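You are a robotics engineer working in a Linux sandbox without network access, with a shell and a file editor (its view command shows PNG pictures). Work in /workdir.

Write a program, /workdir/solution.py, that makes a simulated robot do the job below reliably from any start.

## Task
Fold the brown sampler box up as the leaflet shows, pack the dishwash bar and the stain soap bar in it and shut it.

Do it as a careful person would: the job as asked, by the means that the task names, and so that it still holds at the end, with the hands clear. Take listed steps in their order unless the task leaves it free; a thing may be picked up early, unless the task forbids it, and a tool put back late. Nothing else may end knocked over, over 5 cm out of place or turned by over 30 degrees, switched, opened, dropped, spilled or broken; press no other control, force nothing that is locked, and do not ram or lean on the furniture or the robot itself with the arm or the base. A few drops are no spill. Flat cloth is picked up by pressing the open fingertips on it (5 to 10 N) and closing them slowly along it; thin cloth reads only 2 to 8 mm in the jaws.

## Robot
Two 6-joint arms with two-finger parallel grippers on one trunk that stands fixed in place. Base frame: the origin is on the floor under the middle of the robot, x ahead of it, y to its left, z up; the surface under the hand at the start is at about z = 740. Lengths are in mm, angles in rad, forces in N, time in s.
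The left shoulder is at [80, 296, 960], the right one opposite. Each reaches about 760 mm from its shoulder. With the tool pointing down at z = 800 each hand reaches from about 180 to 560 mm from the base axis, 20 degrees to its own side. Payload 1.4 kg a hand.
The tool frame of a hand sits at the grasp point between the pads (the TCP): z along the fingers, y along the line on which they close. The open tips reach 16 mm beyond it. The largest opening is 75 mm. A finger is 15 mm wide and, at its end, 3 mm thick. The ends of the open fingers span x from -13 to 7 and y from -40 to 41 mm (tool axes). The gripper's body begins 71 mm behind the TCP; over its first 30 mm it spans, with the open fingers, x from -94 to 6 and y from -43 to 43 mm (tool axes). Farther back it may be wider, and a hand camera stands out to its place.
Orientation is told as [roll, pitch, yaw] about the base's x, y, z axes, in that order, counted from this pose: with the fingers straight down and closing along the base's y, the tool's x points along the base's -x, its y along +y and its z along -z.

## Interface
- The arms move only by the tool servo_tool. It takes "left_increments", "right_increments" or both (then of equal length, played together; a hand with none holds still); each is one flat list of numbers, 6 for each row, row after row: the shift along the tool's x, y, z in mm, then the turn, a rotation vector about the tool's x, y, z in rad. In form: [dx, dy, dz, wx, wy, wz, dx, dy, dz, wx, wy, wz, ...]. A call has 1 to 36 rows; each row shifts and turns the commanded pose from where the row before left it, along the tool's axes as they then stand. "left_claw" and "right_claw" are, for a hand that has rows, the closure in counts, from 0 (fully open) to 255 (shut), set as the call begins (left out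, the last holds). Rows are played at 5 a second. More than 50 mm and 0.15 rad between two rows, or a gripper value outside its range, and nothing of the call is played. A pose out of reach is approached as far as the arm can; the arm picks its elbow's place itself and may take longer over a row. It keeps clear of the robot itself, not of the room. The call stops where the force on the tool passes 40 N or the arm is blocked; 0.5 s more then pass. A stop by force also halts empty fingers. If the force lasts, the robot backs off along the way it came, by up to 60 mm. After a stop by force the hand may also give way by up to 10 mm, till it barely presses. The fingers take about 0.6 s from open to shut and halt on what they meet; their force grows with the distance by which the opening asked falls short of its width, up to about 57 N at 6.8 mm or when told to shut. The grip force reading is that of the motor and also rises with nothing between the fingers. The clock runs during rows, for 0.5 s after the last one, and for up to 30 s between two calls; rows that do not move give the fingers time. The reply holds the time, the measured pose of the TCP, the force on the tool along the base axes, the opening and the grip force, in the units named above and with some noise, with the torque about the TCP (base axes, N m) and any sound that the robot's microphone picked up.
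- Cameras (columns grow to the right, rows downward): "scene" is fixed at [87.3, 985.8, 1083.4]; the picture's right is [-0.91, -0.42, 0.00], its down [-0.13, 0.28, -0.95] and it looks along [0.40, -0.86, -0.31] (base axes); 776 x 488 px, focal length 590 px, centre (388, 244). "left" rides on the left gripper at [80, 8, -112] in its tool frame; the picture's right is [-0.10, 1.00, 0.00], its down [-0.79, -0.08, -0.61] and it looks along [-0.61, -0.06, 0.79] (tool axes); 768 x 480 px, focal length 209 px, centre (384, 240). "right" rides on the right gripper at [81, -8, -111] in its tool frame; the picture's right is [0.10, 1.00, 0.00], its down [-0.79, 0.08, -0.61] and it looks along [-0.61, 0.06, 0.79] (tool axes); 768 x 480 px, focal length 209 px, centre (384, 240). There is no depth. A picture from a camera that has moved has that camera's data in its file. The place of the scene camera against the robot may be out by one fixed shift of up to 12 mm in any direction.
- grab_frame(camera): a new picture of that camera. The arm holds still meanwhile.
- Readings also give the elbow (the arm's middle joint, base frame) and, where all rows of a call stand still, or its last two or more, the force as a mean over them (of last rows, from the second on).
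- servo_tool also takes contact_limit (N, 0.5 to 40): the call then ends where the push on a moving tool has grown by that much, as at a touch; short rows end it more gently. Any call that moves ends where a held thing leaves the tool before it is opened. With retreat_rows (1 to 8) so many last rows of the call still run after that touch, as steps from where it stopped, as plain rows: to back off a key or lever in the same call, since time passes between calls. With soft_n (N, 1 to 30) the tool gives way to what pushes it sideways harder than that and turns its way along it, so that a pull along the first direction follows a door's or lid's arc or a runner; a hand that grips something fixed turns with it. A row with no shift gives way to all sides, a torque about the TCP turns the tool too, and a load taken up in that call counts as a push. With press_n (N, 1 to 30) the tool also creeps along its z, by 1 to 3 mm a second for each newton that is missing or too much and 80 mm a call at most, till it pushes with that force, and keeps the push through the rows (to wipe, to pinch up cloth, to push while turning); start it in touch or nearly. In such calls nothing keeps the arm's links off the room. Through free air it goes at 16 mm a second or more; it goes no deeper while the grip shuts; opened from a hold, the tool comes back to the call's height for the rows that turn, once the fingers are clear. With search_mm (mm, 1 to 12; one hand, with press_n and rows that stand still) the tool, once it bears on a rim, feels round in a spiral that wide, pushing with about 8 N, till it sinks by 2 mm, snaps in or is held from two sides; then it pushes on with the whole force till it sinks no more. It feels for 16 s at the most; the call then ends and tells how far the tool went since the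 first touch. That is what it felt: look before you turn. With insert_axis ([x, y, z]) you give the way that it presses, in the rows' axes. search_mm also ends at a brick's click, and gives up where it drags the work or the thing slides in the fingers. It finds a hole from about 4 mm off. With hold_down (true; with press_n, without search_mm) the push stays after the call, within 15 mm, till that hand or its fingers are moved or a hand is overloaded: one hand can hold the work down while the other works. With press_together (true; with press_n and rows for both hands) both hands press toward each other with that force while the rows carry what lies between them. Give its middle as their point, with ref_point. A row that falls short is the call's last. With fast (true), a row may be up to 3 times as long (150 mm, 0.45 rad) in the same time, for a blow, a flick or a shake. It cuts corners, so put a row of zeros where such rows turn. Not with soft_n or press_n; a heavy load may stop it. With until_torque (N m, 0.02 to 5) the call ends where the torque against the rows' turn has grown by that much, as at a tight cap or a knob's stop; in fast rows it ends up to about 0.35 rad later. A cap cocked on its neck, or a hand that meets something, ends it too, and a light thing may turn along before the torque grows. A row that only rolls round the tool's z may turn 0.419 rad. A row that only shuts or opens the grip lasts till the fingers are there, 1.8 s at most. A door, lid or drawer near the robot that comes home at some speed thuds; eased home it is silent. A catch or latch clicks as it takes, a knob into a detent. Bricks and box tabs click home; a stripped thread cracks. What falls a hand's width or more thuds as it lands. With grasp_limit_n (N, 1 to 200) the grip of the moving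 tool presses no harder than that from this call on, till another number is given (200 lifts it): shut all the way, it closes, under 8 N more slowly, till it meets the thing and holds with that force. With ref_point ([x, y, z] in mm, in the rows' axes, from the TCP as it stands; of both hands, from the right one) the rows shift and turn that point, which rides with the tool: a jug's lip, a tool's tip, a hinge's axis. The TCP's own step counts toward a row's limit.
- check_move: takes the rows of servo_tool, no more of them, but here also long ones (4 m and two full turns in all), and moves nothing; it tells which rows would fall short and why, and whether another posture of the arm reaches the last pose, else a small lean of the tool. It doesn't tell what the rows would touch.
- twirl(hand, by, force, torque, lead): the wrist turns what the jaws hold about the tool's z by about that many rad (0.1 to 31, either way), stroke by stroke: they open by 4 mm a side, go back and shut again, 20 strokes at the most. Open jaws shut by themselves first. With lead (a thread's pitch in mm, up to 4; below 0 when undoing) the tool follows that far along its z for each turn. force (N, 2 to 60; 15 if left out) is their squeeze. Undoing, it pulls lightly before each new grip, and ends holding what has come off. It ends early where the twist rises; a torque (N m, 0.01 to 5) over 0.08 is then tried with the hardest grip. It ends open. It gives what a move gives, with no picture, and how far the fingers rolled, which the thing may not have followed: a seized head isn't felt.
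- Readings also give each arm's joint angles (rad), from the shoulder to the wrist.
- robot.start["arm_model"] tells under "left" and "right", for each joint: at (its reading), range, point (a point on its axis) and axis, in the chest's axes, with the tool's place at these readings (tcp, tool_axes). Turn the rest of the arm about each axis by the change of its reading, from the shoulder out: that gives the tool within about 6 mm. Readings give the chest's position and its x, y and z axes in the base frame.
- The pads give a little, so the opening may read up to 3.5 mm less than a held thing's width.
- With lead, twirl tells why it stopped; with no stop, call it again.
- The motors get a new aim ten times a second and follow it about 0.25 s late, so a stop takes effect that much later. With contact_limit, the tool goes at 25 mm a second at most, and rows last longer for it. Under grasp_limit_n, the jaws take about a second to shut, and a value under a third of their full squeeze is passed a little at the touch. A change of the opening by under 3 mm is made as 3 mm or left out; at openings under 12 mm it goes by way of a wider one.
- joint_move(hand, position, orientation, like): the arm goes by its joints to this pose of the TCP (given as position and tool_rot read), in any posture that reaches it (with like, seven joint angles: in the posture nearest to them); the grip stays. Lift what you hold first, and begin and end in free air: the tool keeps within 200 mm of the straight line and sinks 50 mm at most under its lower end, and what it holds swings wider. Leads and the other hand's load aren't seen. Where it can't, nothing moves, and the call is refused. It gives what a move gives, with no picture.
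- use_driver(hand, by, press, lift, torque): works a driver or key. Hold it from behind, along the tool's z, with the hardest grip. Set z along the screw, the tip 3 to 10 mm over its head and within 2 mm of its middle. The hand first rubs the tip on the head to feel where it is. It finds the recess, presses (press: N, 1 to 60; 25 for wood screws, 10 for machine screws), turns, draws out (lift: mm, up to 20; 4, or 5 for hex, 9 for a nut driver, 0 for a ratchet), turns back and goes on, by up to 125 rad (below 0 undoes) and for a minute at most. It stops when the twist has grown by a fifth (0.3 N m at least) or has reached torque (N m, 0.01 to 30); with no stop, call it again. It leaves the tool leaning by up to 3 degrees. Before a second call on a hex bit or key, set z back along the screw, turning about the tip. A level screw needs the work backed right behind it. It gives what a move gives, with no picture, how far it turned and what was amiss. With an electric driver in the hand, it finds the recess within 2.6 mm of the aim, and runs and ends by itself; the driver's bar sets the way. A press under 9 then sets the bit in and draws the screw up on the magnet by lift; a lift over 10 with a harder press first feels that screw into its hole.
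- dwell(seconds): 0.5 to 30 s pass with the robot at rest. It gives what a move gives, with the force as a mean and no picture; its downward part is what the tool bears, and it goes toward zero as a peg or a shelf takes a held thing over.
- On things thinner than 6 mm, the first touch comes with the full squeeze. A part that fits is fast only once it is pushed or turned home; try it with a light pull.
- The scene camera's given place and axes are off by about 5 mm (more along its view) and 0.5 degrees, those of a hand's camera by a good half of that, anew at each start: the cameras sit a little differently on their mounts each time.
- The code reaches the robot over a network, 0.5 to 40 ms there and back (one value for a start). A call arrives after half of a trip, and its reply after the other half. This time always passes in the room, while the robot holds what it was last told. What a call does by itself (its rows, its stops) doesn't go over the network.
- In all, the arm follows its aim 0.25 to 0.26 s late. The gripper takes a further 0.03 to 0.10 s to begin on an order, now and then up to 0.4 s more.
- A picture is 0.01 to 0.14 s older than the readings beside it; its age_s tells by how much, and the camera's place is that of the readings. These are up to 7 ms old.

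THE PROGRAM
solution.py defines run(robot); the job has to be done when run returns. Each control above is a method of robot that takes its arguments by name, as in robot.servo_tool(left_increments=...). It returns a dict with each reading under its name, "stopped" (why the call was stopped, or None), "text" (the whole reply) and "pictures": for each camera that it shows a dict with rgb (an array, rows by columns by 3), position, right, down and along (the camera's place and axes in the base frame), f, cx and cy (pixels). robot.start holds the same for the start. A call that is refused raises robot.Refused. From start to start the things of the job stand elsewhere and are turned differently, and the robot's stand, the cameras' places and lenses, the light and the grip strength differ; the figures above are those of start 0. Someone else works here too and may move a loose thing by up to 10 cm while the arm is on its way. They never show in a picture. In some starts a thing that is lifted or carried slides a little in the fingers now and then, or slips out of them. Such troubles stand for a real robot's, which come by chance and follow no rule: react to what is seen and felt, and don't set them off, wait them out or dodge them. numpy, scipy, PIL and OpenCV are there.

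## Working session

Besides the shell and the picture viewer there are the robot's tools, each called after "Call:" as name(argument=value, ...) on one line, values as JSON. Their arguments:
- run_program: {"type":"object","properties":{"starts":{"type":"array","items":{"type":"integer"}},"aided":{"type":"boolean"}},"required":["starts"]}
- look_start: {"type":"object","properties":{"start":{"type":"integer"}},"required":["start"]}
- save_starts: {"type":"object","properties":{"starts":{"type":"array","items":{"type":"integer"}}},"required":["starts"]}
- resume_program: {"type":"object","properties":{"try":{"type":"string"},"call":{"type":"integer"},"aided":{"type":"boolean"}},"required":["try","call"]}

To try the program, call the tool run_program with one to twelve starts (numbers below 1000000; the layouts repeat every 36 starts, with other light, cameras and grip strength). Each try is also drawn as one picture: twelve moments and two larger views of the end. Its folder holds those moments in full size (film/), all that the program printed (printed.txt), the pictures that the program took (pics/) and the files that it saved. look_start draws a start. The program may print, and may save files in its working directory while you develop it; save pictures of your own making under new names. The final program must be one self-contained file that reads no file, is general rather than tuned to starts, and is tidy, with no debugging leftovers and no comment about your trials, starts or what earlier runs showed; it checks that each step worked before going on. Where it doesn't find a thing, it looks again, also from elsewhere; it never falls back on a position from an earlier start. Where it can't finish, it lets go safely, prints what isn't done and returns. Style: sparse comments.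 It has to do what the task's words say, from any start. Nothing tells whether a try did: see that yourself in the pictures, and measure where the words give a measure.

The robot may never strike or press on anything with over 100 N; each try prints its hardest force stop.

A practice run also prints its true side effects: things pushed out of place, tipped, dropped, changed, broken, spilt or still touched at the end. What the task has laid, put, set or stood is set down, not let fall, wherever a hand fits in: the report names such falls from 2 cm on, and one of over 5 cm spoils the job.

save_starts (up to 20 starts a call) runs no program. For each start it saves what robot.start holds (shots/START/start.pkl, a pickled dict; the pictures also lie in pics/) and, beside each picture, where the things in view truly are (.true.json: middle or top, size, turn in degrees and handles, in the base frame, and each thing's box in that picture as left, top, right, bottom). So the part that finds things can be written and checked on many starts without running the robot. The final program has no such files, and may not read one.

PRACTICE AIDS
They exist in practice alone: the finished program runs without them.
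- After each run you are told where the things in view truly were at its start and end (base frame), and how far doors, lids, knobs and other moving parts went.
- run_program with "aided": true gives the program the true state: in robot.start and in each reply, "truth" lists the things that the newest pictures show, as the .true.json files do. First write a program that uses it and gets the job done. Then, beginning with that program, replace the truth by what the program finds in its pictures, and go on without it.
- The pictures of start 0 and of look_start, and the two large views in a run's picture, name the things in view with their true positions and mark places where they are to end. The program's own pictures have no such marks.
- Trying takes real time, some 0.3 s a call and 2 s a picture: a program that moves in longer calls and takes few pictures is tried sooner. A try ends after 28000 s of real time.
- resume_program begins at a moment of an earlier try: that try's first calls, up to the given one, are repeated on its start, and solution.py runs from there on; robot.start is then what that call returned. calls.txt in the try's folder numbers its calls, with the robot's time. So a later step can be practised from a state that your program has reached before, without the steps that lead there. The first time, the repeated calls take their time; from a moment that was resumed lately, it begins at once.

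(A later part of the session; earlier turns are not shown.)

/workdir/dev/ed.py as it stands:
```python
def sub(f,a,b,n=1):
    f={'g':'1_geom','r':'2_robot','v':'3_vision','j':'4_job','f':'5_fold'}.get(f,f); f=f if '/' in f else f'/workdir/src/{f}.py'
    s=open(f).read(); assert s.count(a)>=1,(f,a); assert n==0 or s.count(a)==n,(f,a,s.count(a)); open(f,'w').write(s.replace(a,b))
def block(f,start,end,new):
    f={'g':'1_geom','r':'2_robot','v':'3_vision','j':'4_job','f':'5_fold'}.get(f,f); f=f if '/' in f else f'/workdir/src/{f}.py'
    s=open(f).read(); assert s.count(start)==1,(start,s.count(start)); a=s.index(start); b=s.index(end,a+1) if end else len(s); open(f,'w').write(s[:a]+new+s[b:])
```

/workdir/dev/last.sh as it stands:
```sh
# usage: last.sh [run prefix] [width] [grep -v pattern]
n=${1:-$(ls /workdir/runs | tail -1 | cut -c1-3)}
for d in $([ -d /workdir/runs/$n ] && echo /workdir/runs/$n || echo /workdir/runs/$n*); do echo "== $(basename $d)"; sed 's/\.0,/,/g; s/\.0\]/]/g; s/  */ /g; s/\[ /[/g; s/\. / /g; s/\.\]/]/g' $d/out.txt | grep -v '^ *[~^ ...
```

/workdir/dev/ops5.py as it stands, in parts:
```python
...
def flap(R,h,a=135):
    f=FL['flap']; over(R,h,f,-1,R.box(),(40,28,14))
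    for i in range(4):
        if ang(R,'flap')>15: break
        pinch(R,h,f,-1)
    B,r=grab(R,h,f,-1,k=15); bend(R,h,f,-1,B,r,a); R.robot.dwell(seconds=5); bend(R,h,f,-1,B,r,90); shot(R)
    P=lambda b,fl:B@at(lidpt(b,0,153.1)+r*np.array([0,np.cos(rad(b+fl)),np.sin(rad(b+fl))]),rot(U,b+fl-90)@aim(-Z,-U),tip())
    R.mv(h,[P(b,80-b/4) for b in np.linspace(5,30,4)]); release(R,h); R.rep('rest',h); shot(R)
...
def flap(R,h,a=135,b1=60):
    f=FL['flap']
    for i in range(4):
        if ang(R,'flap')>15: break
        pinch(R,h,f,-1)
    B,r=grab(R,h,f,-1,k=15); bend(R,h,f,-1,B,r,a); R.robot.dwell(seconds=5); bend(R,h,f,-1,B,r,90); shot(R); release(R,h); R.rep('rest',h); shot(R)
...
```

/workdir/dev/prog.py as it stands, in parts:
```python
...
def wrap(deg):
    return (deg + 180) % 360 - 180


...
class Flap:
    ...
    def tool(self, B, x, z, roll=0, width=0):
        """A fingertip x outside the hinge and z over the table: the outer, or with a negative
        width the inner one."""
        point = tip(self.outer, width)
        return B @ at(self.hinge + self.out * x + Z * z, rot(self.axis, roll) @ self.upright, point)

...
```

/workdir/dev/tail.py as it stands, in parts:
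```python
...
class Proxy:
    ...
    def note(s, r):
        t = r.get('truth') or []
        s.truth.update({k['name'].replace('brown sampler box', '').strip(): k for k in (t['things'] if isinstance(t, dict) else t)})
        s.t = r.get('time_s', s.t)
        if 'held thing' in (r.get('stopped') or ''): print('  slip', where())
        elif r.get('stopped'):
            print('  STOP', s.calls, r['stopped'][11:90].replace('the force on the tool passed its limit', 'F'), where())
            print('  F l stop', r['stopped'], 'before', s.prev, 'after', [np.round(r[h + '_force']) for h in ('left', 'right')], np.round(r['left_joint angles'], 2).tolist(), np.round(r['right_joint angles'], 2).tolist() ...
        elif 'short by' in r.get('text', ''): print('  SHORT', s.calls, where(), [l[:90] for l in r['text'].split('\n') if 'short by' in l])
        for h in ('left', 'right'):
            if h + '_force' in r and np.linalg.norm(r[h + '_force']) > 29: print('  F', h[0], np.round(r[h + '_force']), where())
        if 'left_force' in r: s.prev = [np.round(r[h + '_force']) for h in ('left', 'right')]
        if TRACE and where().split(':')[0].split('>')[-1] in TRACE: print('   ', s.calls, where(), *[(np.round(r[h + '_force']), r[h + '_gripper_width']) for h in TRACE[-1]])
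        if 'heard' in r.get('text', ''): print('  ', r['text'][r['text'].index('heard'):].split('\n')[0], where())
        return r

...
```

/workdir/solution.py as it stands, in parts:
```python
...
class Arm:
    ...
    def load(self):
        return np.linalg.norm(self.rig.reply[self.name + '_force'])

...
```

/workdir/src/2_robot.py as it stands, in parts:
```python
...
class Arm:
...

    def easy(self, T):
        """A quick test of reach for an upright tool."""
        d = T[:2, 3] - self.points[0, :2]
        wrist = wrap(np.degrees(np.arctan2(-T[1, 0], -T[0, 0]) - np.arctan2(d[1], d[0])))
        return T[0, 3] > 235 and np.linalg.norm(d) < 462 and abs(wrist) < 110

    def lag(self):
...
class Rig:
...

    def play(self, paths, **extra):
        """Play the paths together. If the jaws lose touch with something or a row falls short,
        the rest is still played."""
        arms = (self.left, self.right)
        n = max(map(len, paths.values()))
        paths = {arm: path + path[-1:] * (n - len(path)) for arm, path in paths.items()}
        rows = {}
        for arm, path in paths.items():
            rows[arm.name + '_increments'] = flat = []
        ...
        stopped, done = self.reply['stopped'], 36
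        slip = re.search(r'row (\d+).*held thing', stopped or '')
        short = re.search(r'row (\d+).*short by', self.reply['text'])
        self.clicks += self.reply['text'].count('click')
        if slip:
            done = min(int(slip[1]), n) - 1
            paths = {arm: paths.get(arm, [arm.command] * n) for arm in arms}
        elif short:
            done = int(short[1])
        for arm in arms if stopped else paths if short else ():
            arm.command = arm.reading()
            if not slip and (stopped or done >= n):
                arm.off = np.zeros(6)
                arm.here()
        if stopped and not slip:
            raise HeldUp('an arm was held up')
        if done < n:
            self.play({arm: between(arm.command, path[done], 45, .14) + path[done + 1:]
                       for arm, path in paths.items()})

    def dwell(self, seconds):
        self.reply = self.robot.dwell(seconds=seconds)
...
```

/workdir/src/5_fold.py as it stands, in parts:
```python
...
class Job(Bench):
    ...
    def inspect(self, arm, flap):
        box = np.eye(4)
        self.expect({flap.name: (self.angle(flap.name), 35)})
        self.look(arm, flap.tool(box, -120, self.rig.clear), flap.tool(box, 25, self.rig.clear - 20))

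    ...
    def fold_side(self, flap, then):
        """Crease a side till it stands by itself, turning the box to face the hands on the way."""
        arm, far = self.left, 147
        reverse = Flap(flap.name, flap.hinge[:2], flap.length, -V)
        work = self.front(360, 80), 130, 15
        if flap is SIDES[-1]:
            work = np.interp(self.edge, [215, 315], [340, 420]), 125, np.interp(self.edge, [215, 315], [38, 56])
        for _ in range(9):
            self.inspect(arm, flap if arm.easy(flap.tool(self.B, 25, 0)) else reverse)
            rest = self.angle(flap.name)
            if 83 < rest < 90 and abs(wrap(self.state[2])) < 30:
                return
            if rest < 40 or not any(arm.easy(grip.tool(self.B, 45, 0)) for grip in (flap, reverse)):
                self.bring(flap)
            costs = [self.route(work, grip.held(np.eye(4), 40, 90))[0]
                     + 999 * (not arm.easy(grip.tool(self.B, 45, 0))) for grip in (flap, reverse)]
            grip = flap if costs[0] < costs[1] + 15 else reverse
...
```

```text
truly, parts that move: brown sampler box right side turns from 90 (shut) to 0 (open) degrees: -0 at the start, -0 to 146.4 on the way, 89.2 at the end; brown sampler box right back ear turns from 90 (shut) to 0 (open) degrees: 0 at the start, -24 to 172.1 on the way, 89.5 at the end; brown sampler box back wall turns from 90 (shut) to 0 (open) degrees: -0 at the start, -2.2 to 90.4 on the way, 87.8 at the end; brown sampler box right front ear turns from 90 (shut) to 0 (open) degrees: -0 at the start, -23.7 to 172.1 on the way, 89.6 at the end; brown sampler box right lid wing turns from 90 (shut) to 0 (open) degrees: 0 at the start, 0 to 166 on the way, 97.3 at the end; brown sampler box front wall turns from 90 (shut) to 0 (open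) degrees: -0 at the start, -0.3 to 90.5 on the way, 89.5 at the end; brown sampler box lid flap turns from 90 (shut) to 0 (open) degrees: 0 at the start, -1.7 to 135.9 on the way, 88.1 at the end; brown sampler box wall top turns from 90 (shut) to 0 (open) degrees: -0 at the start, -0.1 to 90.5 on the way, 88.6 at the end

start 49: the program ran to its end; ended at 435 s after 451 calls; force stops 0; side effects: none; picture: runs/063_start49/film.png
truly, at the start (base frame, mm): brown sampler box middle [452.0, 91.0, 741.0], turned 4.0 degrees; dishwash bar middle [325.0, -253.0, 749.0], turned 169.0 degrees; brown sampler box inside top [452.0, 93.0, 743.0], turned 4.0 degrees; stain soap bar middle [450.0, -267.0, 749.0], turned 138.0 degrees; brown sampler box left lid wing middle [331.0, 302.0, 741.0], turned to 0.0 degrees (shut 90.0, open 0.0); brown sampler box lid flap middle [428.0, 407.0, 741.0], turned to 0.0 degrees (shut 90.0, open 0.0); brown sampler box lid middle [436.0, 307.0, 741.0], turned to 0.0 degrees (shut 90.0, open 0.0); brown sampler box left back ear middle [329.0, 189.0, 741.0], turned to 0.0 degrees (shut 90.0, open 0.0); brown sampler box back wall middle [444.0, 201.0, 741.0], turned to -0.0 degrees (shut 90.0, open 0.0); brown sampler box right lid wing middle [539.0, 318.0, 741.0], turned to 0.0 degrees (shut 90.0, open 0.0); brown sampler box left side middle [337.0, 82.0, 741.0], turned to -0.0 degrees (shut 90.0, open 0.0); brown sampler box right back ear middle [559.0, 207.0, 741.0], turned to 0.0 degrees (shut 90.0, open 0.0)
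truly, at the end (base frame, mm): brown sampler box middle [330.0, 169.0, 741.0], turned 11.0 degrees; dishwash bar middle [325.0, -253.0, 749.0], turned 169.0 degrees; brown sampler box inside top [329.0, 171.0, 743.0], turned 11.0 degrees; stain soap bar middle [450.0, -267.0, 749.0], turned 138.0 degrees; brown sampler box left back ear middle [217.0, 256.0, 770.0], turned to -10.4 degrees (shut 90.0, open 0.0); brown sampler box left side middle [243.0, 152.0, 771.0], turned to 87.0 degrees (shut 90.0, open 0.0); brown sampler box back wall middle [308.0, 278.0, 742.0], turned to 0.0 degrees (shut 90.0, open 0.0); brown sampler box left lid wing middle [184.0, 364.0, 742.0], turned to 0.2 degrees (shut 90.0, open 0.0); brown sampler box lid middle [287.0, 381.0, 742.0], turned to -0.1 degrees (shut 90.0, open 0.0); brown sampler box left front ear middle [260.0, 46.0, 770.0], turned to -10.2 degrees (shut 90.0, open 0.0); brown sampler box right back ear middle [422.0, 298.0, 743.0], turned to 1.2 degrees (shut 90.0, open 0.0); brown sampler box front wall middle [352.0, 61.0, 742.0], turned to 0.0 degrees (shut 90.0, open 0.0); brown sampler box right side middle [443.0, 192.0, 742.0], turned to 0.8 degrees (shut 90.0, open 0.0); brown sampler box right lid wing middle [389.0, 405.0, 742.0], turned to 0.8 degrees (shut 90.0, open 0.0); brown sampler box wall top middle [358.0, 29.0, 742.0], turned to -0.0 degrees (shut 90.0, open 0.0); brown sampler box lid flap middle [267.0, 480.0, 742.0], turned to 0.0 degrees (shut 90.0, open 0.0)
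truly, parts that move: brown sampler box left lid wing turns from 90 (shut) to 0 (open) degrees: 0 at the start, 0 to 0.2 on the way, 0.2 at the end; brown sampler box lid flap turns from 90 (shut) to 0 (open) degrees: 0 at the start, 0 to 0 on the way, 0 at the end; brown sampler box lid turns from 90 (shut) to 0 (open) degrees: 0 at the start, -0.1 to 0.1 on the way, -0.1 at the end; brown sampler box left back ear turns from 90 (shut) to 0 (open) degrees: 0 at the start, -23.6 to 0.2 on the way, -10.4 at the end; brown sampler box back wall turns from 90 (shut) to 0 (open) degrees: -0 at the start, -0.1 to 0.5 on the way, 0 at the end; brown sampler box right lid wing turns from 90 (shut) to 0 (open) degrees: 0 at the start, 0 to 0.8 on the way, 0.8 at the end; brown sampler box left side turns from 90 (shut) to 0 (open) degrees: -0 at the start, -0 to 146.3 on the way, 87 at the end; brown sampler box right back ear turns from 90 (shut) to 0 (open) degrees: 0 at the start, 0 to 1.3 on the way, 1.2 at the end

start 50: the program ran to its end; ended at 1145 s after 780 calls; force stops 0; side effects: none; picture: runs/063_start50/film.png
truly, at the start (base frame, mm): brown sampler box middle [479.0, -24.0, 741.0], turned -20.0 degrees; dishwash bar middle [386.0, -325.0, 749.0], turned 80.0 degrees; brown sampler box inside top [480.0, -23.0, 743.0], turned -20.0 degrees; stain soap bar middle [534.0, -369.0, 749.0], turned 174.0 degrees; brown sampler box inner wall middle [421.0, -189.0, 741.0], turned to 0.0 degrees (shut 90.0, open 0.0); brown sampler box wall top middle [431.0, -159.0, 741.0], turned to -0.0 degrees (shut 90.0, open 0.0); brown sampler box left lid wing middle [455.0, 218.0, 741.0], turned to 0.0 degrees (shut 90.0, open 0.0);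 brown sampler box front wall middle [442.0, -129.0, 741.0], turned to -0.0 degrees (shut 90.0, open 0.0); brown sampler box left front ear middle [335.0, -87.0, 741.0], turned to -0.0 degrees (shut 90.0, open 0.0); brown sampler box right front ear middle [552.0, -165.0, 741.0], turned to -0.0 degrees (shut 90.0, open 0.0); brown sampler box left back ear middle [407.0, 116.0, 741.0], turned to 0.0 degrees (shut 90.0, open 0.0); brown sampler box lid flap middle [586.0, 274.0, 741.0], turned to 0.0 degrees (shut 90.0, open 0.0); brown sampler box lid middle [552.0, 179.0, 741.0], turned to 0.0 degrees (shut 90.0, open 0.0); brown sampler box back wall middle [517.0, 80.0, 741.0], turned to -0.0 degrees (shut 90.0, open 0.0); brown sampler box left side middle [371.0, 14.0, 741.0], turned to -0.0 degrees (shut 90.0, open 0.0); brown sampler box right side middle [588.0, -63.0, 741.0], turned to -0.0 degrees (shut 90.0, open 0.0)
truly, at the end (base frame, mm): brown sampler box middle [354.0, 25.0, 741.0], turned -2.0 degrees; dishwash bar middle [385.0, 23.0, 752.0], turned 87.0 degrees; brown sampler box inside top [355.0, 26.0, 743.0], turned -2.0 degrees; stain soap bar middle [319.0, 22.0, 752.0], turned -92.0 degrees; brown sampler box wall top middle [352.0, -54.0, 800.0], turned to 87.7 degrees (shut 90.0, open 0.0); brown sampler box front wall middle [352.0, -57.0, 771.0], turned to 89.5 degrees (shut 90.0, open 0.0); brown sampler box inner wall middle [352.0, -50.0, 771.0], turned to 91.6 degrees (shut 90.0, open 0.0); brown sampler box lid flap middle [352.0, -46.0, 772.0], turned to 86.5 degrees (shut 90.0, open 0.0); brown sampler box left back ear middle [300.0, 105.0, 771.0], turned to 89.8 degrees (shut 90.0, open 0.0); brown sampler box back wall middle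 [357.0, 107.0, 771.0], turned to 87.9 degrees (shut 90.0, open 0.0); brown sampler box right back ear middle [414.0, 101.0, 771.0], turned to 89.7 degrees (shut 90.0, open 0.0); brown sampler box left side middle [268.0, 27.0, 771.0], turned to 89.6 degrees (shut 90.0, open 0.0); brown sampler box left lid wing middle [275.0, 31.0, 775.0], turned to 95.9 degrees (shut 90.0, open 0.0); brown sampler box lid middle [355.0, 32.0, 798.0], turned to 93.3 degrees (shut 90.0, open 0.0); brown sampler box right lid wing middle [434.0, 26.0, 775.0], turned to 96.8 degrees (shut 90.0, open 0.0); brown sampler box right side middle [441.0, 22.0, 771.0], turned to 89.6 degrees (shut 90.0, open 0.0)
truly, parts that move: brown sampler box inner wall turns from 90 (shut) to 0 (open) degrees: 0 at the start, 0 to 128.3 on the way, 91.6 at the end; brown sampler box wall top turns from 90 (shut) to 0 (open) degrees: -0 at the start, -0.3 to 89.2 on the way, 87.7 at the end; brown sampler box left lid wing turns from 90 (shut) to 0 (open) degrees: 0 at the start, 0 to 163.2 on the way, 95.9 at the end; brown sampler box front wall turns from 90 (shut) to 0 (open) degrees: -0 at the start, -0.4 to 90.5 on the way, 89.5 at the end; brown sampler box left front ear turns from 90 (shut) to 0 (open) degrees: -0 at the start, -24 to 172.1 on the way, 89.6 at the end; brown sampler box right front ear turns from 90 (shut) to 0 (open) degrees: -0 at the start, -25.7 to 172.1 on the way, 89.6 at the end; brown sampler box left back ear turns from 90 (shut) to 0 (open) degrees: 0 at the start, -24.3 to 172.1 on the way, 89.8 at the end; brown sampler box lid flap turns from 90 (shut) to 0 (open) degrees: 0 at the start, 0 to 136.6 on the way, 86.5 at the end

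start 51: the program ran to its end; ended at 1158 s after 830 calls; force stops 0; side effects: none; picture: runs/063_start51/film.png
truly, at the start (base frame, mm): brown sampler box middle [358.0, 248.0, 741.0], turned -20.0 degrees; dishwash bar middle [321.0, -289.0, 749.0], turned -87.0 degrees; brown sampler box inside top [358.0, 249.0, 743.0], turned -20.0 degrees; stain soap bar middle [417.0, -263.0, 749.0], turned 0.0 degrees; brown sampler box inner wall middle [296.0, 84.0, 741.0], turned to 0.0 degrees (shut 90.0, open 0.0); brown sampler box wall top middle [308.0, 114.0, 741.0], turned to -0.0 degrees (shut 90.0, open 0.0); brown sampler box front wall middle [319.0, 144.0, 741.0], turned to -0.0 degrees (shut 90.0, open 0.0); brown sampler box right front ear middle [428.0, 106.0, 741.0], turned to -0.0 degrees (shut 90.0, open 0.0); brown sampler box left front ear middle [212.0, 187.0, 741.0], turned to -0.0 degrees (shut 90.0, open 0.0); brown sampler box right side middle [466.0, 207.0, 741.0], turned to -0.0 degrees (shut 90.0, open 0.0); brown sampler box left side middle [249.0, 288.0, 741.0], turned to -0.0 degrees (shut 90.0, open 0.0); brown sampler box back wall middle [396.0, 351.0, 741.0], turned to -0.0 degrees (shut 90.0, open 0.0); brown sampler box right back ear middle [503.0, 308.0, 741.0], turned to 0.0 degrees (shut 90.0, open 0.0); brown sampler box left back ear middle [287.0, 389.0, 741.0], turned to 0.0 degrees (shut 90.0, open 0.0); box leaflet middle [713.0, 158.0, 873.0], turned -93.0 degrees; red dishcloth middle [717.0, -252.0, 760.0], its own corners [[674.0, -186.0, 741.0], [654.0, -317.0, 760.0], [694.0, -303.0, 774.0], [811.0, -230.0, 741.0]], 28% lying open
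truly, at the end (base frame, mm): brown sampler box middle [351.0, 42.0, 741.0], turned 2.0 degrees; dishwash bar middle [383.0, 41.0, 752.0], turned 92.0 degrees; brown sampler box inside top [351.0, 44.0, 743.0], turned 2.0 degrees; stain soap bar middle [319.0, 32.0, 752.0], turned 91.0 degrees; brown sampler box wall top middle [354.0, -36.0, 800.0], turned to 87.0 degrees (shut 90.0, open 0.0); brown sampler box front wall middle [354.0, -40.0, 771.0], turned to 89.5 degrees (shut 90.0, open 0.0); brown sampler box inner wall middle [354.0, -32.0, 771.0], turned to 92.3 degrees (shut 90.0, open 0.0); brown sampler box lid flap middle [354.0, -28.0, 777.0], turned to 88.3 degrees (shut 90.0, open 0.0); brown sampler box left back ear middle [291.0, 119.0, 771.0], turned to 89.5 degrees (shut 90.0, open 0.0); brown sampler box back wall middle [349.0, 125.0, 771.0], turned to 87.8 degrees (shut 90.0, open 0.0); brown sampler box right back ear middle [406.0, 123.0, 771.0], turned to 89.5 degrees (shut 90.0, open 0.0); brown sampler box left lid wing middle [271.0, 43.0, 778.0], turned to 94.7 degrees (shut 90.0, open 0.0); brown sampler box left side middle [265.0, 39.0, 771.0], turned to 89.2 degrees (shut 90.0, open 0.0); brown sampler box lid middle [351.0, 49.0, 800.0], turned to 91.5 degrees (shut 90.0, open 0.0); brown sampler box right lid wing middle [431.0, 48.0, 778.0], turned to 95.8 degrees (shut 90.0, open 0.0); brown sampler box right side middle [438.0, 45.0, 771.0], turned to 89.2 degrees (shut 90.0, open 0.0)
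truly, parts that move: brown sampler box inner wall turns from 90 (shut) to 0 (open) degrees: 0 at the start, 0 to 126.4 on the way, 92.3 at the end; brown sampler box wall top turns from 90 (shut) to 0 (open) degrees: -0 at the start, -1.4 to 88.7 on the way, 87 at the end; brown sampler box front wall turns from 90 (shut) to 0 (open) degrees: -0 at the start, -0.3 to 90.5 on the way, 89.5 at the end; brown sampler box right front ear turns from 90 (shut) to 0 (open) degrees: -0 at the start, -25.5 to 172.1 on the way, 89.6 at the end; brown sampler box left front ear turns from 90 (shut) to 0 (open) degrees: -0 at the start, -22.5 to 172.1 on the way, 89.6 at the end; brown sampler box right side turns from 90 (shut) to 0 (open) degrees: -0 at the start, -0 to 147 on the way, 89.2 at the end; brown sampler box left side turns from 90 (shut) to 0 (open) degrees: -0 at the start, -0 to 146 on the way, 89.2 at the end; brown sampler box back wall turns from 90 (shut) to 0 (open) degrees: -0 at the start, -2.3 to 90.4 on the way, 87.8 at the end

start 54: the program ran to its end; ended at 1082 s after 741 calls; force stops 0; side effects: none; picture: runs/063_start54/film.png
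truly, at the start (base frame, mm): brown sampler box middle [456.0, 145.0, 741.0], turned -9.0 degrees; dishwash bar middle [365.0, -337.0, 749.0], turned 43.0 degrees; brown sampler box inside top [456.0, 147.0, 743.0], turned -9.0 degrees; stain soap bar middle [510.0, -321.0, 749.0], turned 82.0 degrees; brown sampler box left lid wing middle [387.0, 379.0, 741.0], turned to 0.0 degrees (shut 90.0, open 0.0); brown sampler box left back ear middle [358.0, 270.0, 741.0], turned to 0.0 degrees (shut 90.0, open 0.0); brown sampler box lid middle [490.0, 359.0, 741.0], turned to 0.0 degrees (shut 90.0, open 0.0); brown sampler box lid flap middle [505.0, 459.0, 741.0], turned to 0.0 degrees (shut 90.0, open 0.0); brown sampler box back wall middle [473.0, 255.0, 741.0], turned to -0.0 degrees (shut 90.0, open 0.0); brown sampler box left side middle [341.0, 164.0, 741.0], turned to -0.0 degrees (shut 90.0, open 0.0); brown sampler box right lid wing middle [593.0, 346.0, 741.0], turned to 0.0 degrees (shut 90.0, open 0.0); brown sampler box right back ear middle [587.0, 234.0, 741.0], turned to 0.0 degrees (shut 90.0, open 0.0); brown sampler box left front ear middle [325.0, 57.0, 741.0], turned to -0.0 degrees (shut 90.0, open 0.0)
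truly, at the end (base frame, mm): brown sampler box middle [356.0, 41.0, 741.0], turned 1.0 degrees; dishwash bar middle [389.0, 41.0, 752.0], turned 92.0 degrees; brown sampler box inside top [356.0, 42.0, 743.0], turned 1.0 degrees; stain soap bar middle [321.0, 40.0, 752.0], turned 92.0 degrees; brown sampler box wall top middle [358.0, -38.0, 800.0], turned to 87.6 degrees (shut 90.0, open 0.0); brown sampler box left front ear middle [301.0, -39.0, 771.0], turned to 89.6 degrees (shut 90.0, open 0.0); brown sampler box front wall middle [358.0, -41.0, 771.0], turned to 89.5 degrees (shut 90.0, open 0.0); brown sampler box inner wall middle [358.0, -34.0, 771.0], turned to 91.7 degrees (shut 90.0, open 0.0); brown sampler box lid flap middle [358.0, -29.0, 773.0], turned to 87.1 degrees (shut 90.0, open 0.0); brown sampler box left back ear middle [297.0, 118.0, 771.0], turned to 89.5 degrees (shut 90.0, open 0.0); brown sampler box back wall middle [354.0, 123.0, 771.0], turned to 87.9 degrees (shut 90.0, open 0.0); brown sampler box right back ear middle [411.0, 121.0, 771.0], turned to 89.5 degrees (shut 90.0, open 0.0); brown sampler box left side middle [269.0, 39.0, 771.0], turned to 89.5 degrees (shut 90.0, open 0.0); brown sampler box left lid wing middle [276.0, 43.0, 776.0], turned to 95.8 degrees (shut 90.0, open 0.0); brown sampler box lid middle [356.0, 48.0, 799.0], turned to 92.8 degrees (shut 90.0, open 0.0); brown sampler box right lid wing middle [434.0, 47.0, 776.0], turned to 99.0 degrees (shut 90.0, open 0.0)
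truly, parts that move: brown sampler box left lid wing turns from 90 (shut) to 0 (open) degrees: 0 at the start, 0 to 163.2 on the way, 95.8 at the end; brown sampler box left back ear turns from 90 (shut) to 0 (open) degrees: 0 at the start, -26.2 to 172.1 on the way, 89.5 at the end; brown sampler box lid turns from 90 (shut) to 0 (open) degrees: 0 at the start, -2.6 to 92.8 on the way, 92.8 at the end; brown sampler box lid flap turns from 90 (shut) to 0 (open) degrees: 0 at the start, 0 to 137 on the way, 87.1 at the end; brown sampler box back wall turns from 90 (shut) to 0 (open) degrees: -0 at the start, -2.3 to 90.4 on the way, 87.9 at the end; brown sampler box left side turns from 90 (shut) to 0 (open) degrees: -0 at the start, -0 to 147.2 on the way, 89.5 at the end; brown sampler box right lid wing turns from 90 (shut) to 0 (open) degrees: 0 at the start, 0 to 168.4 on the way, 99 at the end; brown sampler box right back ear turns from 90 (shut) to 0 (open) degrees: 0 at the start, -26.7 to 172.1 on the way, 89.5 at the end

start 55: the program ran to its end; ended at 1232 s after 830 calls; force stops 0; side effects: none; picture: runs/063_start55/film.png
truly, at the start (base frame, mm): brown sampler box middle [527.0, 232.0, 741.0], turned -170.0 degrees; dishwash bar middle [466.0, -248.0, 749.0], turned 38.0 degrees; brown sampler box inside top [527.0, 230.0, 743.0], turned -170.0 degrees; stain soap bar middle [618.0, -279.0, 749.0], turned -18.0 degrees; brown sampler box inner wall middle [496.0, 404.0, 741.0], turned to 0.0 degrees (shut 90.0, open 0.0); brown sampler box right front ear middle [394.0, 317.0, 741.0], turned to -0.0 degrees (shut 90.0, open 0.0); brown sampler box wall top middle [502.0, 373.0, 741.0], turned to -0.0 degrees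 (shut 90.0, open 0.0); brown sampler box front wall middle [507.0, 341.0, 741.0], turned to -0.0 degrees (shut 90.0, open 0.0); brown sampler box right side middle [413.0, 211.0, 741.0], turned to -0.0 degrees (shut 90.0, open 0.0); brown sampler box left front ear middle [621.0, 358.0, 741.0], turned to -0.0 degrees (shut 90.0, open 0.0); trial disinfectant bottle middle [610.0, -805.0, 806.0], turned 40.0 degrees
truly, at the end (base frame, mm): brown sampler box middle [374.0, 46.0, 741.0], turned 5.0 degrees; dishwash bar middle [403.0, 49.0, 752.0], turned 95.0 degrees; brown sampler box inside top [374.0, 48.0, 743.0], turned 5.0 degrees; stain soap bar middle [338.0, 42.0, 752.0], turned 95.0 degrees; brown sampler box wall top middle [380.0, -32.0, 800.0], turned to 87.6 degrees (shut 90.0, open 0.0); brown sampler box front wall middle [380.0, -35.0, 771.0], turned to 89.5 degrees (shut 90.0, open 0.0); brown sampler box inner wall middle [380.0, -28.0, 771.0], turned to 91.7 degrees (shut 90.0, open 0.0); brown sampler box lid flap middle [379.0, -24.0, 778.0], turned to 88.5 degrees (shut 90.0, open 0.0); brown sampler box left back ear middle [311.0, 120.0, 770.0], turned to 89.5 degrees (shut 90.0, open 0.0); brown sampler box back wall middle [367.0, 129.0, 771.0], turned to 87.8 degrees (shut 90.0, open 0.0); brown sampler box right back ear middle [425.0, 129.0, 771.0], turned to 89.5 degrees (shut 90.0, open 0.0); brown sampler box left side middle [288.0, 39.0, 771.0], turned to 91.3 degrees (shut 90.0, open 0.0); brown sampler box left lid wing middle [293.0, 43.0, 778.0], turned to 94.0 degrees (shut 90.0, open 0.0); brown sampler box lid middle [373.0, 54.0, 801.0], turned to 91.2 degrees (shut 90.0, open 0.0); brown sampler box right lid wing middle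 [453.0, 56.0, 779.0], turned to 94.9 degrees (shut 90.0, open 0.0); brown sampler box right side middle [460.0, 53.0, 771.0], turned to 89.3 degrees (shut 90.0, open 0.0)
truly, parts that move: brown sampler box inner wall turns from 90 (shut) to 0 (open) degrees: 0 at the start, 0 to 130.3 on the way, 91.7 at the end; brown sampler box right front ear turns from 90 (shut) to 0 (open) degrees: -0 at the start, -24.4 to 172.1 on the way, 89.6 at the end; brown sampler box wall top turns from 90 (shut) to 0 (open) degrees: -0 at the start, -1.4 to 89.8 on the way, 87.6 at the end; brown sampler box front wall turns from 90 (shut) to 0 (open) degrees: -0 at the start, -0.3 to 90.5 on the way, 89.5 at the end; brown sampler box right side turns from 90 (shut) to 0 (open) degrees: -0 at the start, -0 to 146.7 on the way, 89.3 at the end; brown sampler box left front ear turns from 90 (shut) to 0 (open) degrees: -0 at the start, -24.2 to 172.1 on the way, 89.6 at the end; brown sampler box right lid wing turns from 90 (shut) to 0 (open) degrees: 0 at the start, 0 to 162.2 on the way, 94.9 at the end; brown sampler box lid flap turns from 90 (shut) to 0 (open) degrees: 0 at the start, 0 to 136 on the way, 88.5 at the end

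start 56: the program ran to its end; ended at 1156 s after 786 calls; force stops 1, the hardest at 40 N; side effects: none; picture: runs/063_start56/film.png
truly, at the start (base frame, mm): brown sampler box middle [457.0, 128.0, 741.0], turned 41.0 degrees; dishwash bar middle [356.0, -187.0, 749.0], turned -161.0 degrees; brown sampler box inside top [456.0, 129.0, 743.0], turned 41.0 degrees; stain soap bar middle [497.0, -214.0, 749.0], turned -48.0 degrees; brown sampler box lid flap middle [250.0, 369.0, 741.0], turned to 0.0 degrees (shut 90.0, open 0.0); brown sampler box right lid wing middle [393.0, 363.0, 741.0], turned to 0.0 degrees (shut 90.0, open 0.0); brown sampler box lid middle [316.0, 292.0, 741.0], turned to -0.0 degrees (shut 90.0, open 0.0); brown sampler box left lid wing middle [234.0, 227.0, 741.0], turned to 0.0 degrees (shut 90.0, open 0.0); brown sampler box back wall middle [385.0, 212.0, 741.0], turned to -0.0 degrees (shut 90.0, open 0.0); brown sampler box right back ear middle [474.0, 285.0, 741.0], turned to 0.0 degrees (shut 90.0, open 0.0); brown sampler box left back ear middle [299.0, 135.0, 741.0], turned to 0.0 degrees (shut 90.0, open 0.0); brown sampler box right side middle [545.0, 203.0, 741.0], turned to -0.0 degrees (shut 90.0, open 0.0)
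truly, at the end (base frame, mm): brown sampler box middle [357.0, 26.0, 741.0], turned -2.0 degrees; dishwash bar middle [388.0, 19.0, 752.0], turned -92.0 degrees; brown sampler box inside top [358.0, 28.0, 743.0], turned -2.0 degrees; stain soap bar middle [324.0, 20.0, 752.0], turned 86.0 degrees; brown sampler box wall top middle [355.0, -52.0, 800.0], turned to 86.8 degrees (shut 90.0, open 0.0); brown sampler box left front ear middle [299.0, -50.0, 770.0], turned to 89.6 degrees (shut 90.0, open 0.0); brown sampler box front wall middle [355.0, -56.0, 771.0], turned to 89.5 degrees (shut 90.0, open 0.0); brown sampler box inner wall middle [355.0, -48.0, 771.0], turned to 92.5 degrees (shut 90.0, open 0.0); brown sampler box lid flap middle [355.0, -44.0, 777.0], turned to 88.3 degrees (shut 90.0, open 0.0); brown sampler box left back ear middle [303.0, 106.0, 770.0], turned to 89.5 degrees (shut 90.0, open 0.0); brown sampler box back wall middle [360.0, 109.0, 771.0], turned to 87.8 degrees (shut 90.0, open 0.0); brown sampler box right back ear middle [417.0, 103.0, 771.0], turned to 89.5 degrees (shut 90.0, open 0.0); brown sampler box left lid wing middle [278.0, 32.0, 778.0], turned to 96.2 degrees (shut 90.0, open 0.0); brown sampler box left side middle [272.0, 29.0, 771.0], turned to 91.3 degrees (shut 90.0, open 0.0); brown sampler box lid middle [358.0, 33.0, 801.0], turned to 91.4 degrees (shut 90.0, open 0.0); brown sampler box right lid wing middle [437.0, 27.0, 778.0], turned to 95.8 degrees (shut 90.0, open 0.0)
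truly, parts that move: brown sampler box lid flap turns from 90 (shut) to 0 (open) degrees: 0 at the start, 0 to 135.7 on the way, 88.3 at the end; brown sampler box right lid wing turns from 90 (shut) to 0 (open) degrees: 0 at the start, 0 to 163.1 on the way, 95.8 at the end; brown sampler box lid turns from 90 (shut) to 0 (open) degrees: -0 at the start, -2.6 to 91.8 on the way, 91.4 at the end; brown sampler box left lid wing turns from 90 (shut) to 0 (open) degrees: 0 at the start, 0 to 163.8 on the way, 96.2 at the end; brown sampler box back wall turns from 90 (shut) to 0 (open) degrees: -0 at the start, -2.3 to 90.4 on the way, 87.8 at the end; brown sampler box right back ear turns from 90 (shut) to 0 (open) degrees: 0 at the start, -24.7 to 172.1 on the way, 89.5 at the end; brown sampler box left back ear turns from 90 (shut) to 0 (open) degrees: 0 at the start, -23.7 to 172.1 on the way, 89.5 at the end; brown sampler box right side turns from 90 (shut) to 0 (open) degrees: -0 at the start, -0 to 146.7 on the way, 89.2 at the end

start 57: the program ran to its end; ended at 1122 s after 751 calls; force stops 1, the hardest at 40 N; side effects: none; picture: runs/063_start57/film.png
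truly, at the start (base frame, mm): brown sampler box middle [416.0, 132.0, 741.0], turned 6.0 degrees; dishwash bar middle [389.0, -262.0, 749.0], turned 141.0 degrees; brown sampler box inside top [416.0, 134.0, 743.0], turned 6.0 degrees; stain soap bar middle [535.0, -272.0, 749.0], turned 47.0 degrees; brown sampler box left side middle [301.0, 119.0, 741.0], turned to 0.0 degrees (shut 90.0, open 0.0); brown sampler box left front ear middle [313.0, 12.0, 741.0], turned to -0.0 degrees (shut 90.0, open 0.0); brown sampler box left back ear middle [290.0, 226.0, 741.0], turned to 0.0 degrees (shut 90.0, open 0.0); brown sampler box front wall middle [428.0, 22.0, 741.0], turned to -0.0 degrees (shut 90.0, open 0.0); brown sampler box wall top middle [432.0, -11.0, 741.0], turned to -0.0 degrees (shut 90.0, open 0.0); brown sampler box back wall middle [404.0, 242.0, 741.0], turned to -0.0 degrees (shut 90.0, open 0.0); brown sampler box inner wall middle [435.0, -42.0, 741.0], turned to 0.0 degrees (shut 90.0, open 0.0); brown sampler box right side middle [531.0, 144.0, 741.0], turned to -0.0 degrees (shut 90.0, open 0.0); brown sampler box right front ear middle [543.0, 37.0, 741.0], turned to -0.0 degrees (shut 90.0, open 0.0); brown sampler box left lid wing middle [289.0, 339.0, 741.0], turned to 0.0 degrees (shut 90.0, open 0.0); brown sampler box right back ear middle [520.0, 251.0, 741.0], turned to 0.0 degrees (shut 90.0, open 0.0); brown sampler box lid middle [393.0, 347.0, 741.0], turned to 0.0 degrees (shut 90.0, open 0.0)
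truly, at the end (base frame, mm): brown sampler box middle [354.0, 32.0, 741.0], turned -1.0 degrees; dishwash bar middle [385.0, 29.0, 752.0], turned -91.0 degrees; brown sampler box inside top [354.0, 34.0, 743.0], turned -1.0 degrees; stain soap bar middle [318.0, 28.0, 752.0], turned 88.0 degrees; brown sampler box wall top middle [352.0, -46.0, 800.0], turned to 88.2 degrees (shut 90.0, open 0.0); brown sampler box front wall middle [352.0, -49.0, 771.0], turned to 89.5 degrees (shut 90.0, open 0.0); brown sampler box inner wall middle [352.0, -42.0, 771.0], turned to 91.1 degrees (shut 90.0, open 0.0); brown sampler box lid flap middle [352.0, -38.0, 774.0], turned to 87.2 degrees (shut 90.0, open 0.0); brown sampler box left back ear middle [298.0, 112.0, 771.0], turned to 89.6 degrees (shut 90.0, open 0.0); brown sampler box back wall middle [356.0, 115.0, 771.0], turned to 87.9 degrees (shut 90.0, open 0.0); brown sampler box right back ear middle [413.0, 109.0, 771.0], turned to 89.5 degrees (shut 90.0, open 0.0); brown sampler box left side middle [267.0, 34.0, 771.0], turned to 89.4 degrees (shut 90.0, open 0.0); brown sampler box left lid wing middle [272.0, 38.0, 776.0], turned to 91.5 degrees (shut 90.0, open 0.0); brown sampler box lid middle [354.0, 39.0, 799.0], turned to 92.7 degrees (shut 90.0, open 0.0); brown sampler box right lid wing middle [433.0, 34.0, 776.0], turned to 95.7 degrees (shut 90.0, open 0.0); brown sampler box right side middle [440.0, 30.0, 771.0], turned to 89.4 degrees (shut 90.0, open 0.0)
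truly, parts that move: brown sampler box left side turns from 90 (shut) to 0 (open) degrees: 0 at the start, 0 to 147.3 on the way, 89.4 at the end; brown sampler box left front ear turns from 90 (shut) to 0 (open) degrees: -0 at the start, -26.3 to 172.1 on the way, 89.6 at the end; brown sampler box left back ear turns from 90 (shut) to 0 (open) degrees: 0 at the start, -26.6 to 172.1 on the way, 89.6 at the end; brown sampler box front wall turns from 90 (shut) to 0 (open) degrees: -0 at the start, -0.2 to 90.5 on the way, 89.5 at the end; brown sampler box wall top turns from 90 (shut) to 0 (open) degrees: -0 at the start, -0.1 to 89.7 on the way, 88.2 at the end; brown sampler box back wall turns from 90 (shut) to 0 (open) degrees: -0 at the start, -2.1 to 90.4 on the way, 87.9 at the end; brown sampler box inner wall turns from 90 (shut) to 0 (open) degrees: 0 at the start, 0 to 131.6 on the way, 91.1 at the end; brown sampler box right side turns from 90 (shut) to 0 (open) degrees: -0 at the start, -0 to 147.4 on the way, 89.4 at the end
```

```bash
cd /workdir; sh dev/brief.sh 063 140
```

```text
== 063_start38
 STOP 538 l 40N take>pinch:1117
END RS89 LS91 RB90 LB90 RF90 LF90 FW90 TOP89 IN91 BK88 LID92 RW97 LW94 FL88
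end c817 t1197 pics144 {'take': 11, 'fold_ear': 14, 'fold_front': 5, 'fold_wing': 5}
== 063_start41
 SHORT 125 fold_sides>fold_side:1239 ['left row 6 (row 6: the arm would meet']
 SHORT 126 fold_sides>fold_side:1239 ['left row 1 (row 1: the arm would meet']
n line
 self._set_lines()
 line = linecache.getline(self.filename, lineno).rstrip()
 lines = getlines(filename, module_globals)
RecursionError: maximum recursion depth exceeded
end c449 t429 pics35 {}
== 063_start47
END RS89 LS89 RB90 LB90 RF90 LF90 FW90 TOP89 IN91 BK88 LID92 RW97 LW88 FL88
end c757 t1113 pics136 {'take': 7, 'fold_ear': 14, 'fold_front': 5, 'fold_wing': 5}
== 063_start49
 SHORT 127 fold_sides>fold_side:1239 ['left row 7 (row 7: the arm would meet']
 SHORT 128 fold_sides>fold_side:1239 ['left row 1 (row 1: the arm would meet']
n line
 self._set_lines()
 line = linecache.getline(self.filename, lineno).rstrip()
 lines = getlines(filename, module_globals)
RecursionError: maximum recursion depth exceeded
end c451 t435 pics33 {}
== 063_start50
 SHORT 140 fold_sides>fold_side:1239 ['left row 7 (row 7: the arm would meet']
 SHORT 141 fold_sides>fold_side:1239 ['left row 1 (row 1: the arm would meet']
END RS90 LS90 RB90 LB90 RF90 LF90 FW90 TOP88 IN92 BK88 LID93 RW97 LW96 FL86
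end c780 t1145 pics140 {'bring': 3, 'fold_side': 6, 'take': 7, 'fold_ear': 14, 'fold_front': 5}
== 063_start51
 SHORT 121 fold_sides>fold_side:1239 ['left row 6 (row 6: the arm would meet']
 SHORT 122 fold_sides>fold_side:1239 ['left row 1 (row 1: the arm would meet']
END RS89 LS89 RB90 LB90 RF90 LF90 FW90 TOP87 IN92 BK88 LID92 RW96 LW95 FL88
end c830 t1158 pics130 {'bring': 3, 'take': 7, 'fold_ear': 14, 'fold_front': 5, 'fold_wing': 5}
== 063_start54
 SHORT 129 fold_sides>fold_side:1239 ['left row 7 (row 7: the arm would meet']
 SHORT 130 fold_sides>fold_side:1239 ['left row 1 (row 1: the arm would meet']
END RS90 LS90 RB90 LB90 RF90 LF90 FW90 TOP88 IN92 BK88 LID93 RW99 LW96 FL87
end c741 t1082 pics132 {'take': 8, 'fold_ear': 14, 'fold_front': 7}
== 063_start55
L57 c790 t1169 look_inside q0.86 [360 37 0] e[-6.8 1.2 -0.6] RS89(+12) LF90(+10) FW90(-5) TOP88(-6) RW95(+9)
L59 c819 t1213 shut q0.96 [360 35 0] e[-5.9 -0.3 -0 ] RB90(-6) RF90(+11) IN92(+6) BK88(+1) LID91(+1) FL89(-1) /0.95
END RS89 LS91 RB90 LB90 RF90 LF90 FW90 TOP88 IN92 BK88 LID91 RW95 LW94 FL88
end c830 t1232 pics144 {'bring': 3, 'fold_side': 5, 'take': 11, 'fold_ear': 14, 'fold_front': 6}
== 063_start56
 SHORT 171 fold_sides>fold_side:1239 ['left row 7 (row 7: the arm would meet']
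 SHORT 172 fold_sides>fold_side:1239 ['left row 1 (row 1: the arm would meet']
 STOP 393 r 40N take>pinch:1117
END RS89 LS91 RB90 LB90 RF90 LF90 FW90 TOP87 IN92 BK88 LID91 RW96 LW96 FL88
end c786 t1156 pics142 {'take': 9, 'fold_ear': 14, 'fold_front': 5}
== 063_start57
 SHORT 125 fold_sides>fold_side:1239 ['left row 8 (row 8: the arm would meet']
 SHORT 126 fold_sides>fold_side:1239 ['left row 1 (row 1: the arm would meet']
 STOP 503 l 40N take>pinch:1117
END RS89 LS89 RB90 LB90 RF90 LF90 FW90 TOP88 IN91 BK88 LID93 RW96 LW92 FL87
end c751 t1122 pics132 {'take': 8, 'fold_ear': 14, 'fold_front': 5, 'fold_wing': 5}
```

```bash
cd /workdir && grep -h 'SHORT' runs/063_start49/out.txt | head -2; grep -h -o 'the arm would meet[^)]*)' -r runs/0[0-5]*/printed.txt runs/0[0-5]*/out.txt | sort | uniq -c | sort -rn | head -5; for r in 41 49 50 54 57; do sh dev/last.sh 063_start$r 100 | grep -v 'F [lr]' | grep -A1 SHORT | grep -v SHORT | head -1;  grep -c SHORT runs/063_start$r/out.txt; done;  grep -h 'F l stop' runs/063_start*/out.txt | sed 's/.*stopped in//; s/the force on.*before//; s/array//g' | cut -c1-190; sed -n 1117p solution.py; python3 - <<'E'
import json,glob
for r,c in (('063_start54',131),('063_start57',127),('063_start50',142)):
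    fs=sorted(glob.glob(f'/workdir/runs/{r}/pics/*left.json'))
    for f in fs:
        j=json.load(open(f))
        if j['position'][0]<245: print(f[-30:], j['position'], j['along'])
E
```

```text
  SHORT 127 fold_sides>fold_side:1239 ['left hand out of reach, approached as far as the arm can: row 7 (row 7: the arm would meet']
  SHORT 128 fold_sides>fold_side:1239 ['left hand out of reach, approached as far as the arm can: row 1 (row 1: the arm would meet']
      3 the arm would meet the other arm; short by 7.0 mm and 0.017 rad)
      2 the arm would meet the other arm; short by 5.0 mm and 0.0 rad)
      2 the arm would meet the other arm; short by 16.0 mm and 0.07 rad)
      2 the arm would meet the other arm; short by 11.0 mm and 0.122 rad)
      1 the arm would meet the robot's body; short by 5.0 mm and 0.0 rad)
n line
324
n line
324
L3 c143 t226 fold_side q0.97 [338 155 9] e[-1 -0.3 0.5] LS87(+0) LB-10(+0) LF-10(+2)
3
L3 c132 t210 fold_side q0.97 [340 156 9] e[0.3 -0.1 0.2] LS87(-0) LB-12(-1) LF-12(+3)
3
L3 c127 t207 fold_side q0.97 [339 156 10] e[0.5 0.9 -0.3] LS88(+0) LB-12(-0) LF-12(+3)
2
 row 1 (left hand):  [([ 2.,  0., 19.]), ([3., 0., 3.])] after [([-4.,  1.,  3.]), ([-1., -0.,  1.])] [0.16, 0.74, 0.0, 1.76, 0.7, 1.56, -1.38] [0.68, 0.81, 0.0, 1.55, 0.77, 1.54, 0.62]
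 row 1 (right hand):  [([-2.,  0.,  0.]), ([-2., -2., 23.])] after [([-0.,  1.,  0.]), ([-3., -2.,  4.])] [-0.16, 0.12, 0.0, 2.04, 0.95, 1.61, -0.22] [0.48, 0.7, 0.0, 1.84, 0.65, 1.52, 0.51]
 row 1 (left hand):  [([ 3., -2., 18.]), ([-4., -2.,  2.])] after [([-0., -0.,  4.]), ([-1., -1.,  1.])] [0.2, 0.48, 0.0, 2.24, 0.39, 1.55, -1.65] [0.59, 0.84, 0.0, 1.51, 0.85, 1.57, 0.91]
        arm.stay(width=0, grip=13, hold=4)
063_start54/pics/000_left.json [211.2, 427.0, 1064.8] [0.6013, -0.0545, -0.7972]
063_start54/pics/026_left.json [242.8, -27.5, 862.8] [0.8112, 0.5676, -0.141]
063_start54/pics/158_left.json [222.2, 148.9, 981.8] [-0.1045, 0.5766, -0.8103]
063_start54/pics/530_left.json [237.0, 327.0, 1027.6] [0.596, -0.047, -0.8016]
063_start54/pics/532_left.json [240.4, 188.6, 1027.7] [0.5872, -0.0371, -0.8086]
063_start54/pics/697_left.json [237.2, 326.7, 1047.3] [0.5908, -0.0522, -0.8052]
063_start54/pics/699_left.json [238.8, 188.6, 1048.9] [0.5878, -0.039, -0.808]
063_start57/pics/000_left.json [238.5, 111.1, 1064.3] [0.6162, -0.0644, -0.785]
063_start57/pics/153_left.json [215.5, 143.2, 979.6] [-0.0611, 0.5952, -0.8013]
063_start57/pics/199_left.json [215.3, 85.9, 974.1] [0.0689, 0.6099, -0.7894]
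063_start57/pics/482_left.json [238.2, 324.1, 1028.3] [0.6045, -0.0499, -0.7951]
063_start57/pics/484_left.json [234.3, 182.1, 1027.2] [0.6056, -0.0459, -0.7945]
063_start57/pics/707_left.json [239.6, 323.8, 1047.5] [0.6, -0.0582, -0.7979]
063_start57/pics/709_left.json [236.5, 184.3, 1047.4] [0.6048, -0.0515, -0.7947]
063_start50/pics/000_left.json [225.6, 384.1, 1063.2] [0.6012, -0.0514, -0.7975]
063_start50/pics/171_left.json [203.9, 148.3, 990.5] [-0.0299, 0.5847, -0.8107]
063_start50/pics/570_left.json [241.4, 324.9, 1025.1] [0.6061, -0.0849, -0.7908]
063_start50/pics/572_left.json [237.7, 183.8, 1024.5] [0.6093, -0.0828, -0.7887]
063_start50/pics/736_left.json [242.0, 322.1, 1045.2] [0.6094, -0.0801, -0.7887]
063_start50/pics/738_left.json [238.6, 182.3, 1045.7] [0.6096, -0.0833, -0.7884]
```

```bash
cd /workdir && python3 - <<'E'
import sys; sys.path.insert(0,'dev')
from ed import *
f='src/2_robot.py'
sub(f, '''    def easy(self, T):
        """A quick test of reach for an upright tool."""
        d = T[:2, 3] - self.points[0, :2]
        wrist = wrap(np.degrees(np.arctan2(-T[1, 0], -T[0, 0]) - np.arctan2(d[1], d[0])))
        return T[0, 3] > 235 and np.linalg.norm(d) < 462 and abs(wrist) < 110
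''', '''    def twist(self, T):
        """How far the wrist has to roll for an upright tool."""
        d = T[:2, 3] - self.points[0, :2]
        return abs(wrap(np.degrees(np.arctan2(-T[1, 0], -T[0, 0]) - np.arctan2(d[1], d[0]))))

    def easy(self, T):
        """A quick test of reach for an upright tool."""
        return T[0, 3] > 235 and np.linalg.norm(T[:2, 3] - self.points[0, :2]) < 462 and self.twist(T) < 110
''')
sub(f, "    def play(self, paths, **extra):", "    def play(self, paths, tries=4, **extra):")
sub(f, "            done = int(short[1])\n", "            done = int(short[1]) if tries else n\n")
sub(f, "                       for arm, path in paths.items()})\n\n    def dwell", "                       for arm, path in paths.items()}, tries - bool(short))\n\n    def dwell")
sub('src/5_fold.py', "self.inspect(arm, flap if arm.easy(flap.tool(self.B, 25, 0)) else reverse)", "self.inspect(arm, min(flap, reverse, key=lambda grip: arm.twist(grip.tool(self.B, 25, 0))))")
E
sed -i "s/if 'short by' in l\])/if 'short by' in l], r['text'][r['text'].index('short by') - 22:][:45])/; s/\[l\[:90\] for l/[l[:4] for l/" dev/tail.py
for d in runs/05[4-8]_* runs/06[13]_*; do echo "$(basename $d) $(grep -h '^bar\|^pack' $d/out.txt | sed 's/err.*//; s/bar //; s/\.//g; s/  */ /g; s/\[ /[/g; s/ [-0-9]*\]/]/' | tr -d '\n' | cut -c1-250)"; done | awk 'gsub(/dish/,"dish")>3 || /False/' | head -20
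```

```text
054_start14 dish [404 -312] stai [556 -356] dish [404 -312] stai [524 -420] dish [404 -316] stai [456 -400] dish [404 -316] stai [456 -400] pack [404 -316] 34 Truestai [456 -400] pack [456 -400] -34 True
054_start19 dish [456 -260] stai [620 -292] dish [460 -260] stai [512 -404] dish [456 -260] stai [452 -396] dish [456 -260] stai [452 -396] pack [456 -260] 34 Truestai [452 -396] pack [452 -396] -34 True
054_start33 dish [244 -288] stai [464 -340] dish [256 -288] stai [464 -340] dish [284 -288] stai [464 -340] dish [284 -288] stai [464 -340] pack [284 -288] 34 Truestai [464 -340] pack [464 -340] -34 True
057_start12 dish [352 -128] stai [536 -120] dish [348 -260] stai [536 -120] dish [348 -260] stai [464 -260] dish [348 -260] stai [468 -260] pack [348 -260] 34 Truestai [468 -260] pack [468 -260] -34 True
057_start16 dish [404 -324] stai [592 -332] dish [404 -324] stai [460 -392] dish [360 -276] stai [460 -392] dish [360 -276] stai [460 -392] pack [360 -276] 34 Truestai [460 -392] pack [460 -392] -34 True
057_start30 dish [384 -140] stai [596 -172] dish [384 -264] stai [596 -172] dish [384 -264] stai [456 -400] dish [384 -264] stai [456 -392] pack [384 -264] 34 Truestai [456 -392] pack [456 -392] -34 Falsestai [496 -336] pack [496 -336] -34 True
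057_start35 dish [356 -188] stai [608 -176] dish [356 -260] stai [608 -176] dish [356 -260] stai [460 -308] dish [356 -260] stai [464 -308] pack [356 -260] 34 Truestai [460 -304] pack [460 -304] -34 True
061_start36 dish [360 -224] stai [552 -228] dish [360 -260] stai [552 -228] dish [360 -256] stai [472 -312] dish [360 -260] stai [472 -308] pack [360 -260] 34 Truestai [472 -308] pack [472 -308] -34 True
061_start42 dish [468 -184] stai [600 -212] dish [468 -260] stai [604 -212] dish [416 -288] stai [456 -396] dish [416 -288] stai [456 -392] pack [416 -288] 34 Truestai [456 -392] pack [456 -392] -34 True
061_start43 dish [340 -180] stai [480 -172] dish [336 -256] stai [480 -172] dish [336 -256] stai [472 -256] dish [336 -256] stai [472 -256] pack [336 -256] 34 Truestai [472 -256] pack [472 -256] -34 True
061_start44 dish [344 -188] stai [500 -208] dish [348 -260] stai [500 -208] dish [348 -260] stai [468 -264] dish [348 -256] stai [468 -264] pack [348 -256] 34 Truestai [468 -264] pack [468 -264] -34 True
061_start46 dish [460 -208] stai [612 -208] dish [456 -264] stai [612 -208] dish [456 -264] stai [460 -388] dish [456 -264] stai [456 -392] pack [456 -264] 34 Truestai [460 -388] pack [460 -388] -34 True
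063_start38 dish [496 -240] stai [644 -224] dish [468 -264] stai [644 -228] dish [448 -264] stai [456 -392] dish [448 -264] stai [456 -392] pack [448 -264] 34 Truestai [456 -392] pack [456 -392] -34 True
063_start47 dish [312 -208] stai [496 -196] dish [312 -260] stai [496 -196] dish [312 -256] stai [468 -260] dish [312 -260] stai [472 -260] pack [312 -260] 34 Truestai [468 -260] pack [468 -260] -34 True
063_start50 dish [400 -316] stai [556 -356] dish [404 -312] stai [540 -280] dish [404 -316] stai [460 -392] dish [404 -312] stai [460 -392] pack [404 -312] 34 Truestai [464 -396] pack [464 -396] -34 True
063_start56 dish [364 -180] stai [508 -204] dish [360 -260] stai [508 -200] dish [360 -264] stai [516 -340] dish [360 -260] stai [472 -336] dish [360 -260] stai [472 -336] pack [360 -260] 34 Truestai [472 -336] pack [472 -336] -34 True
```

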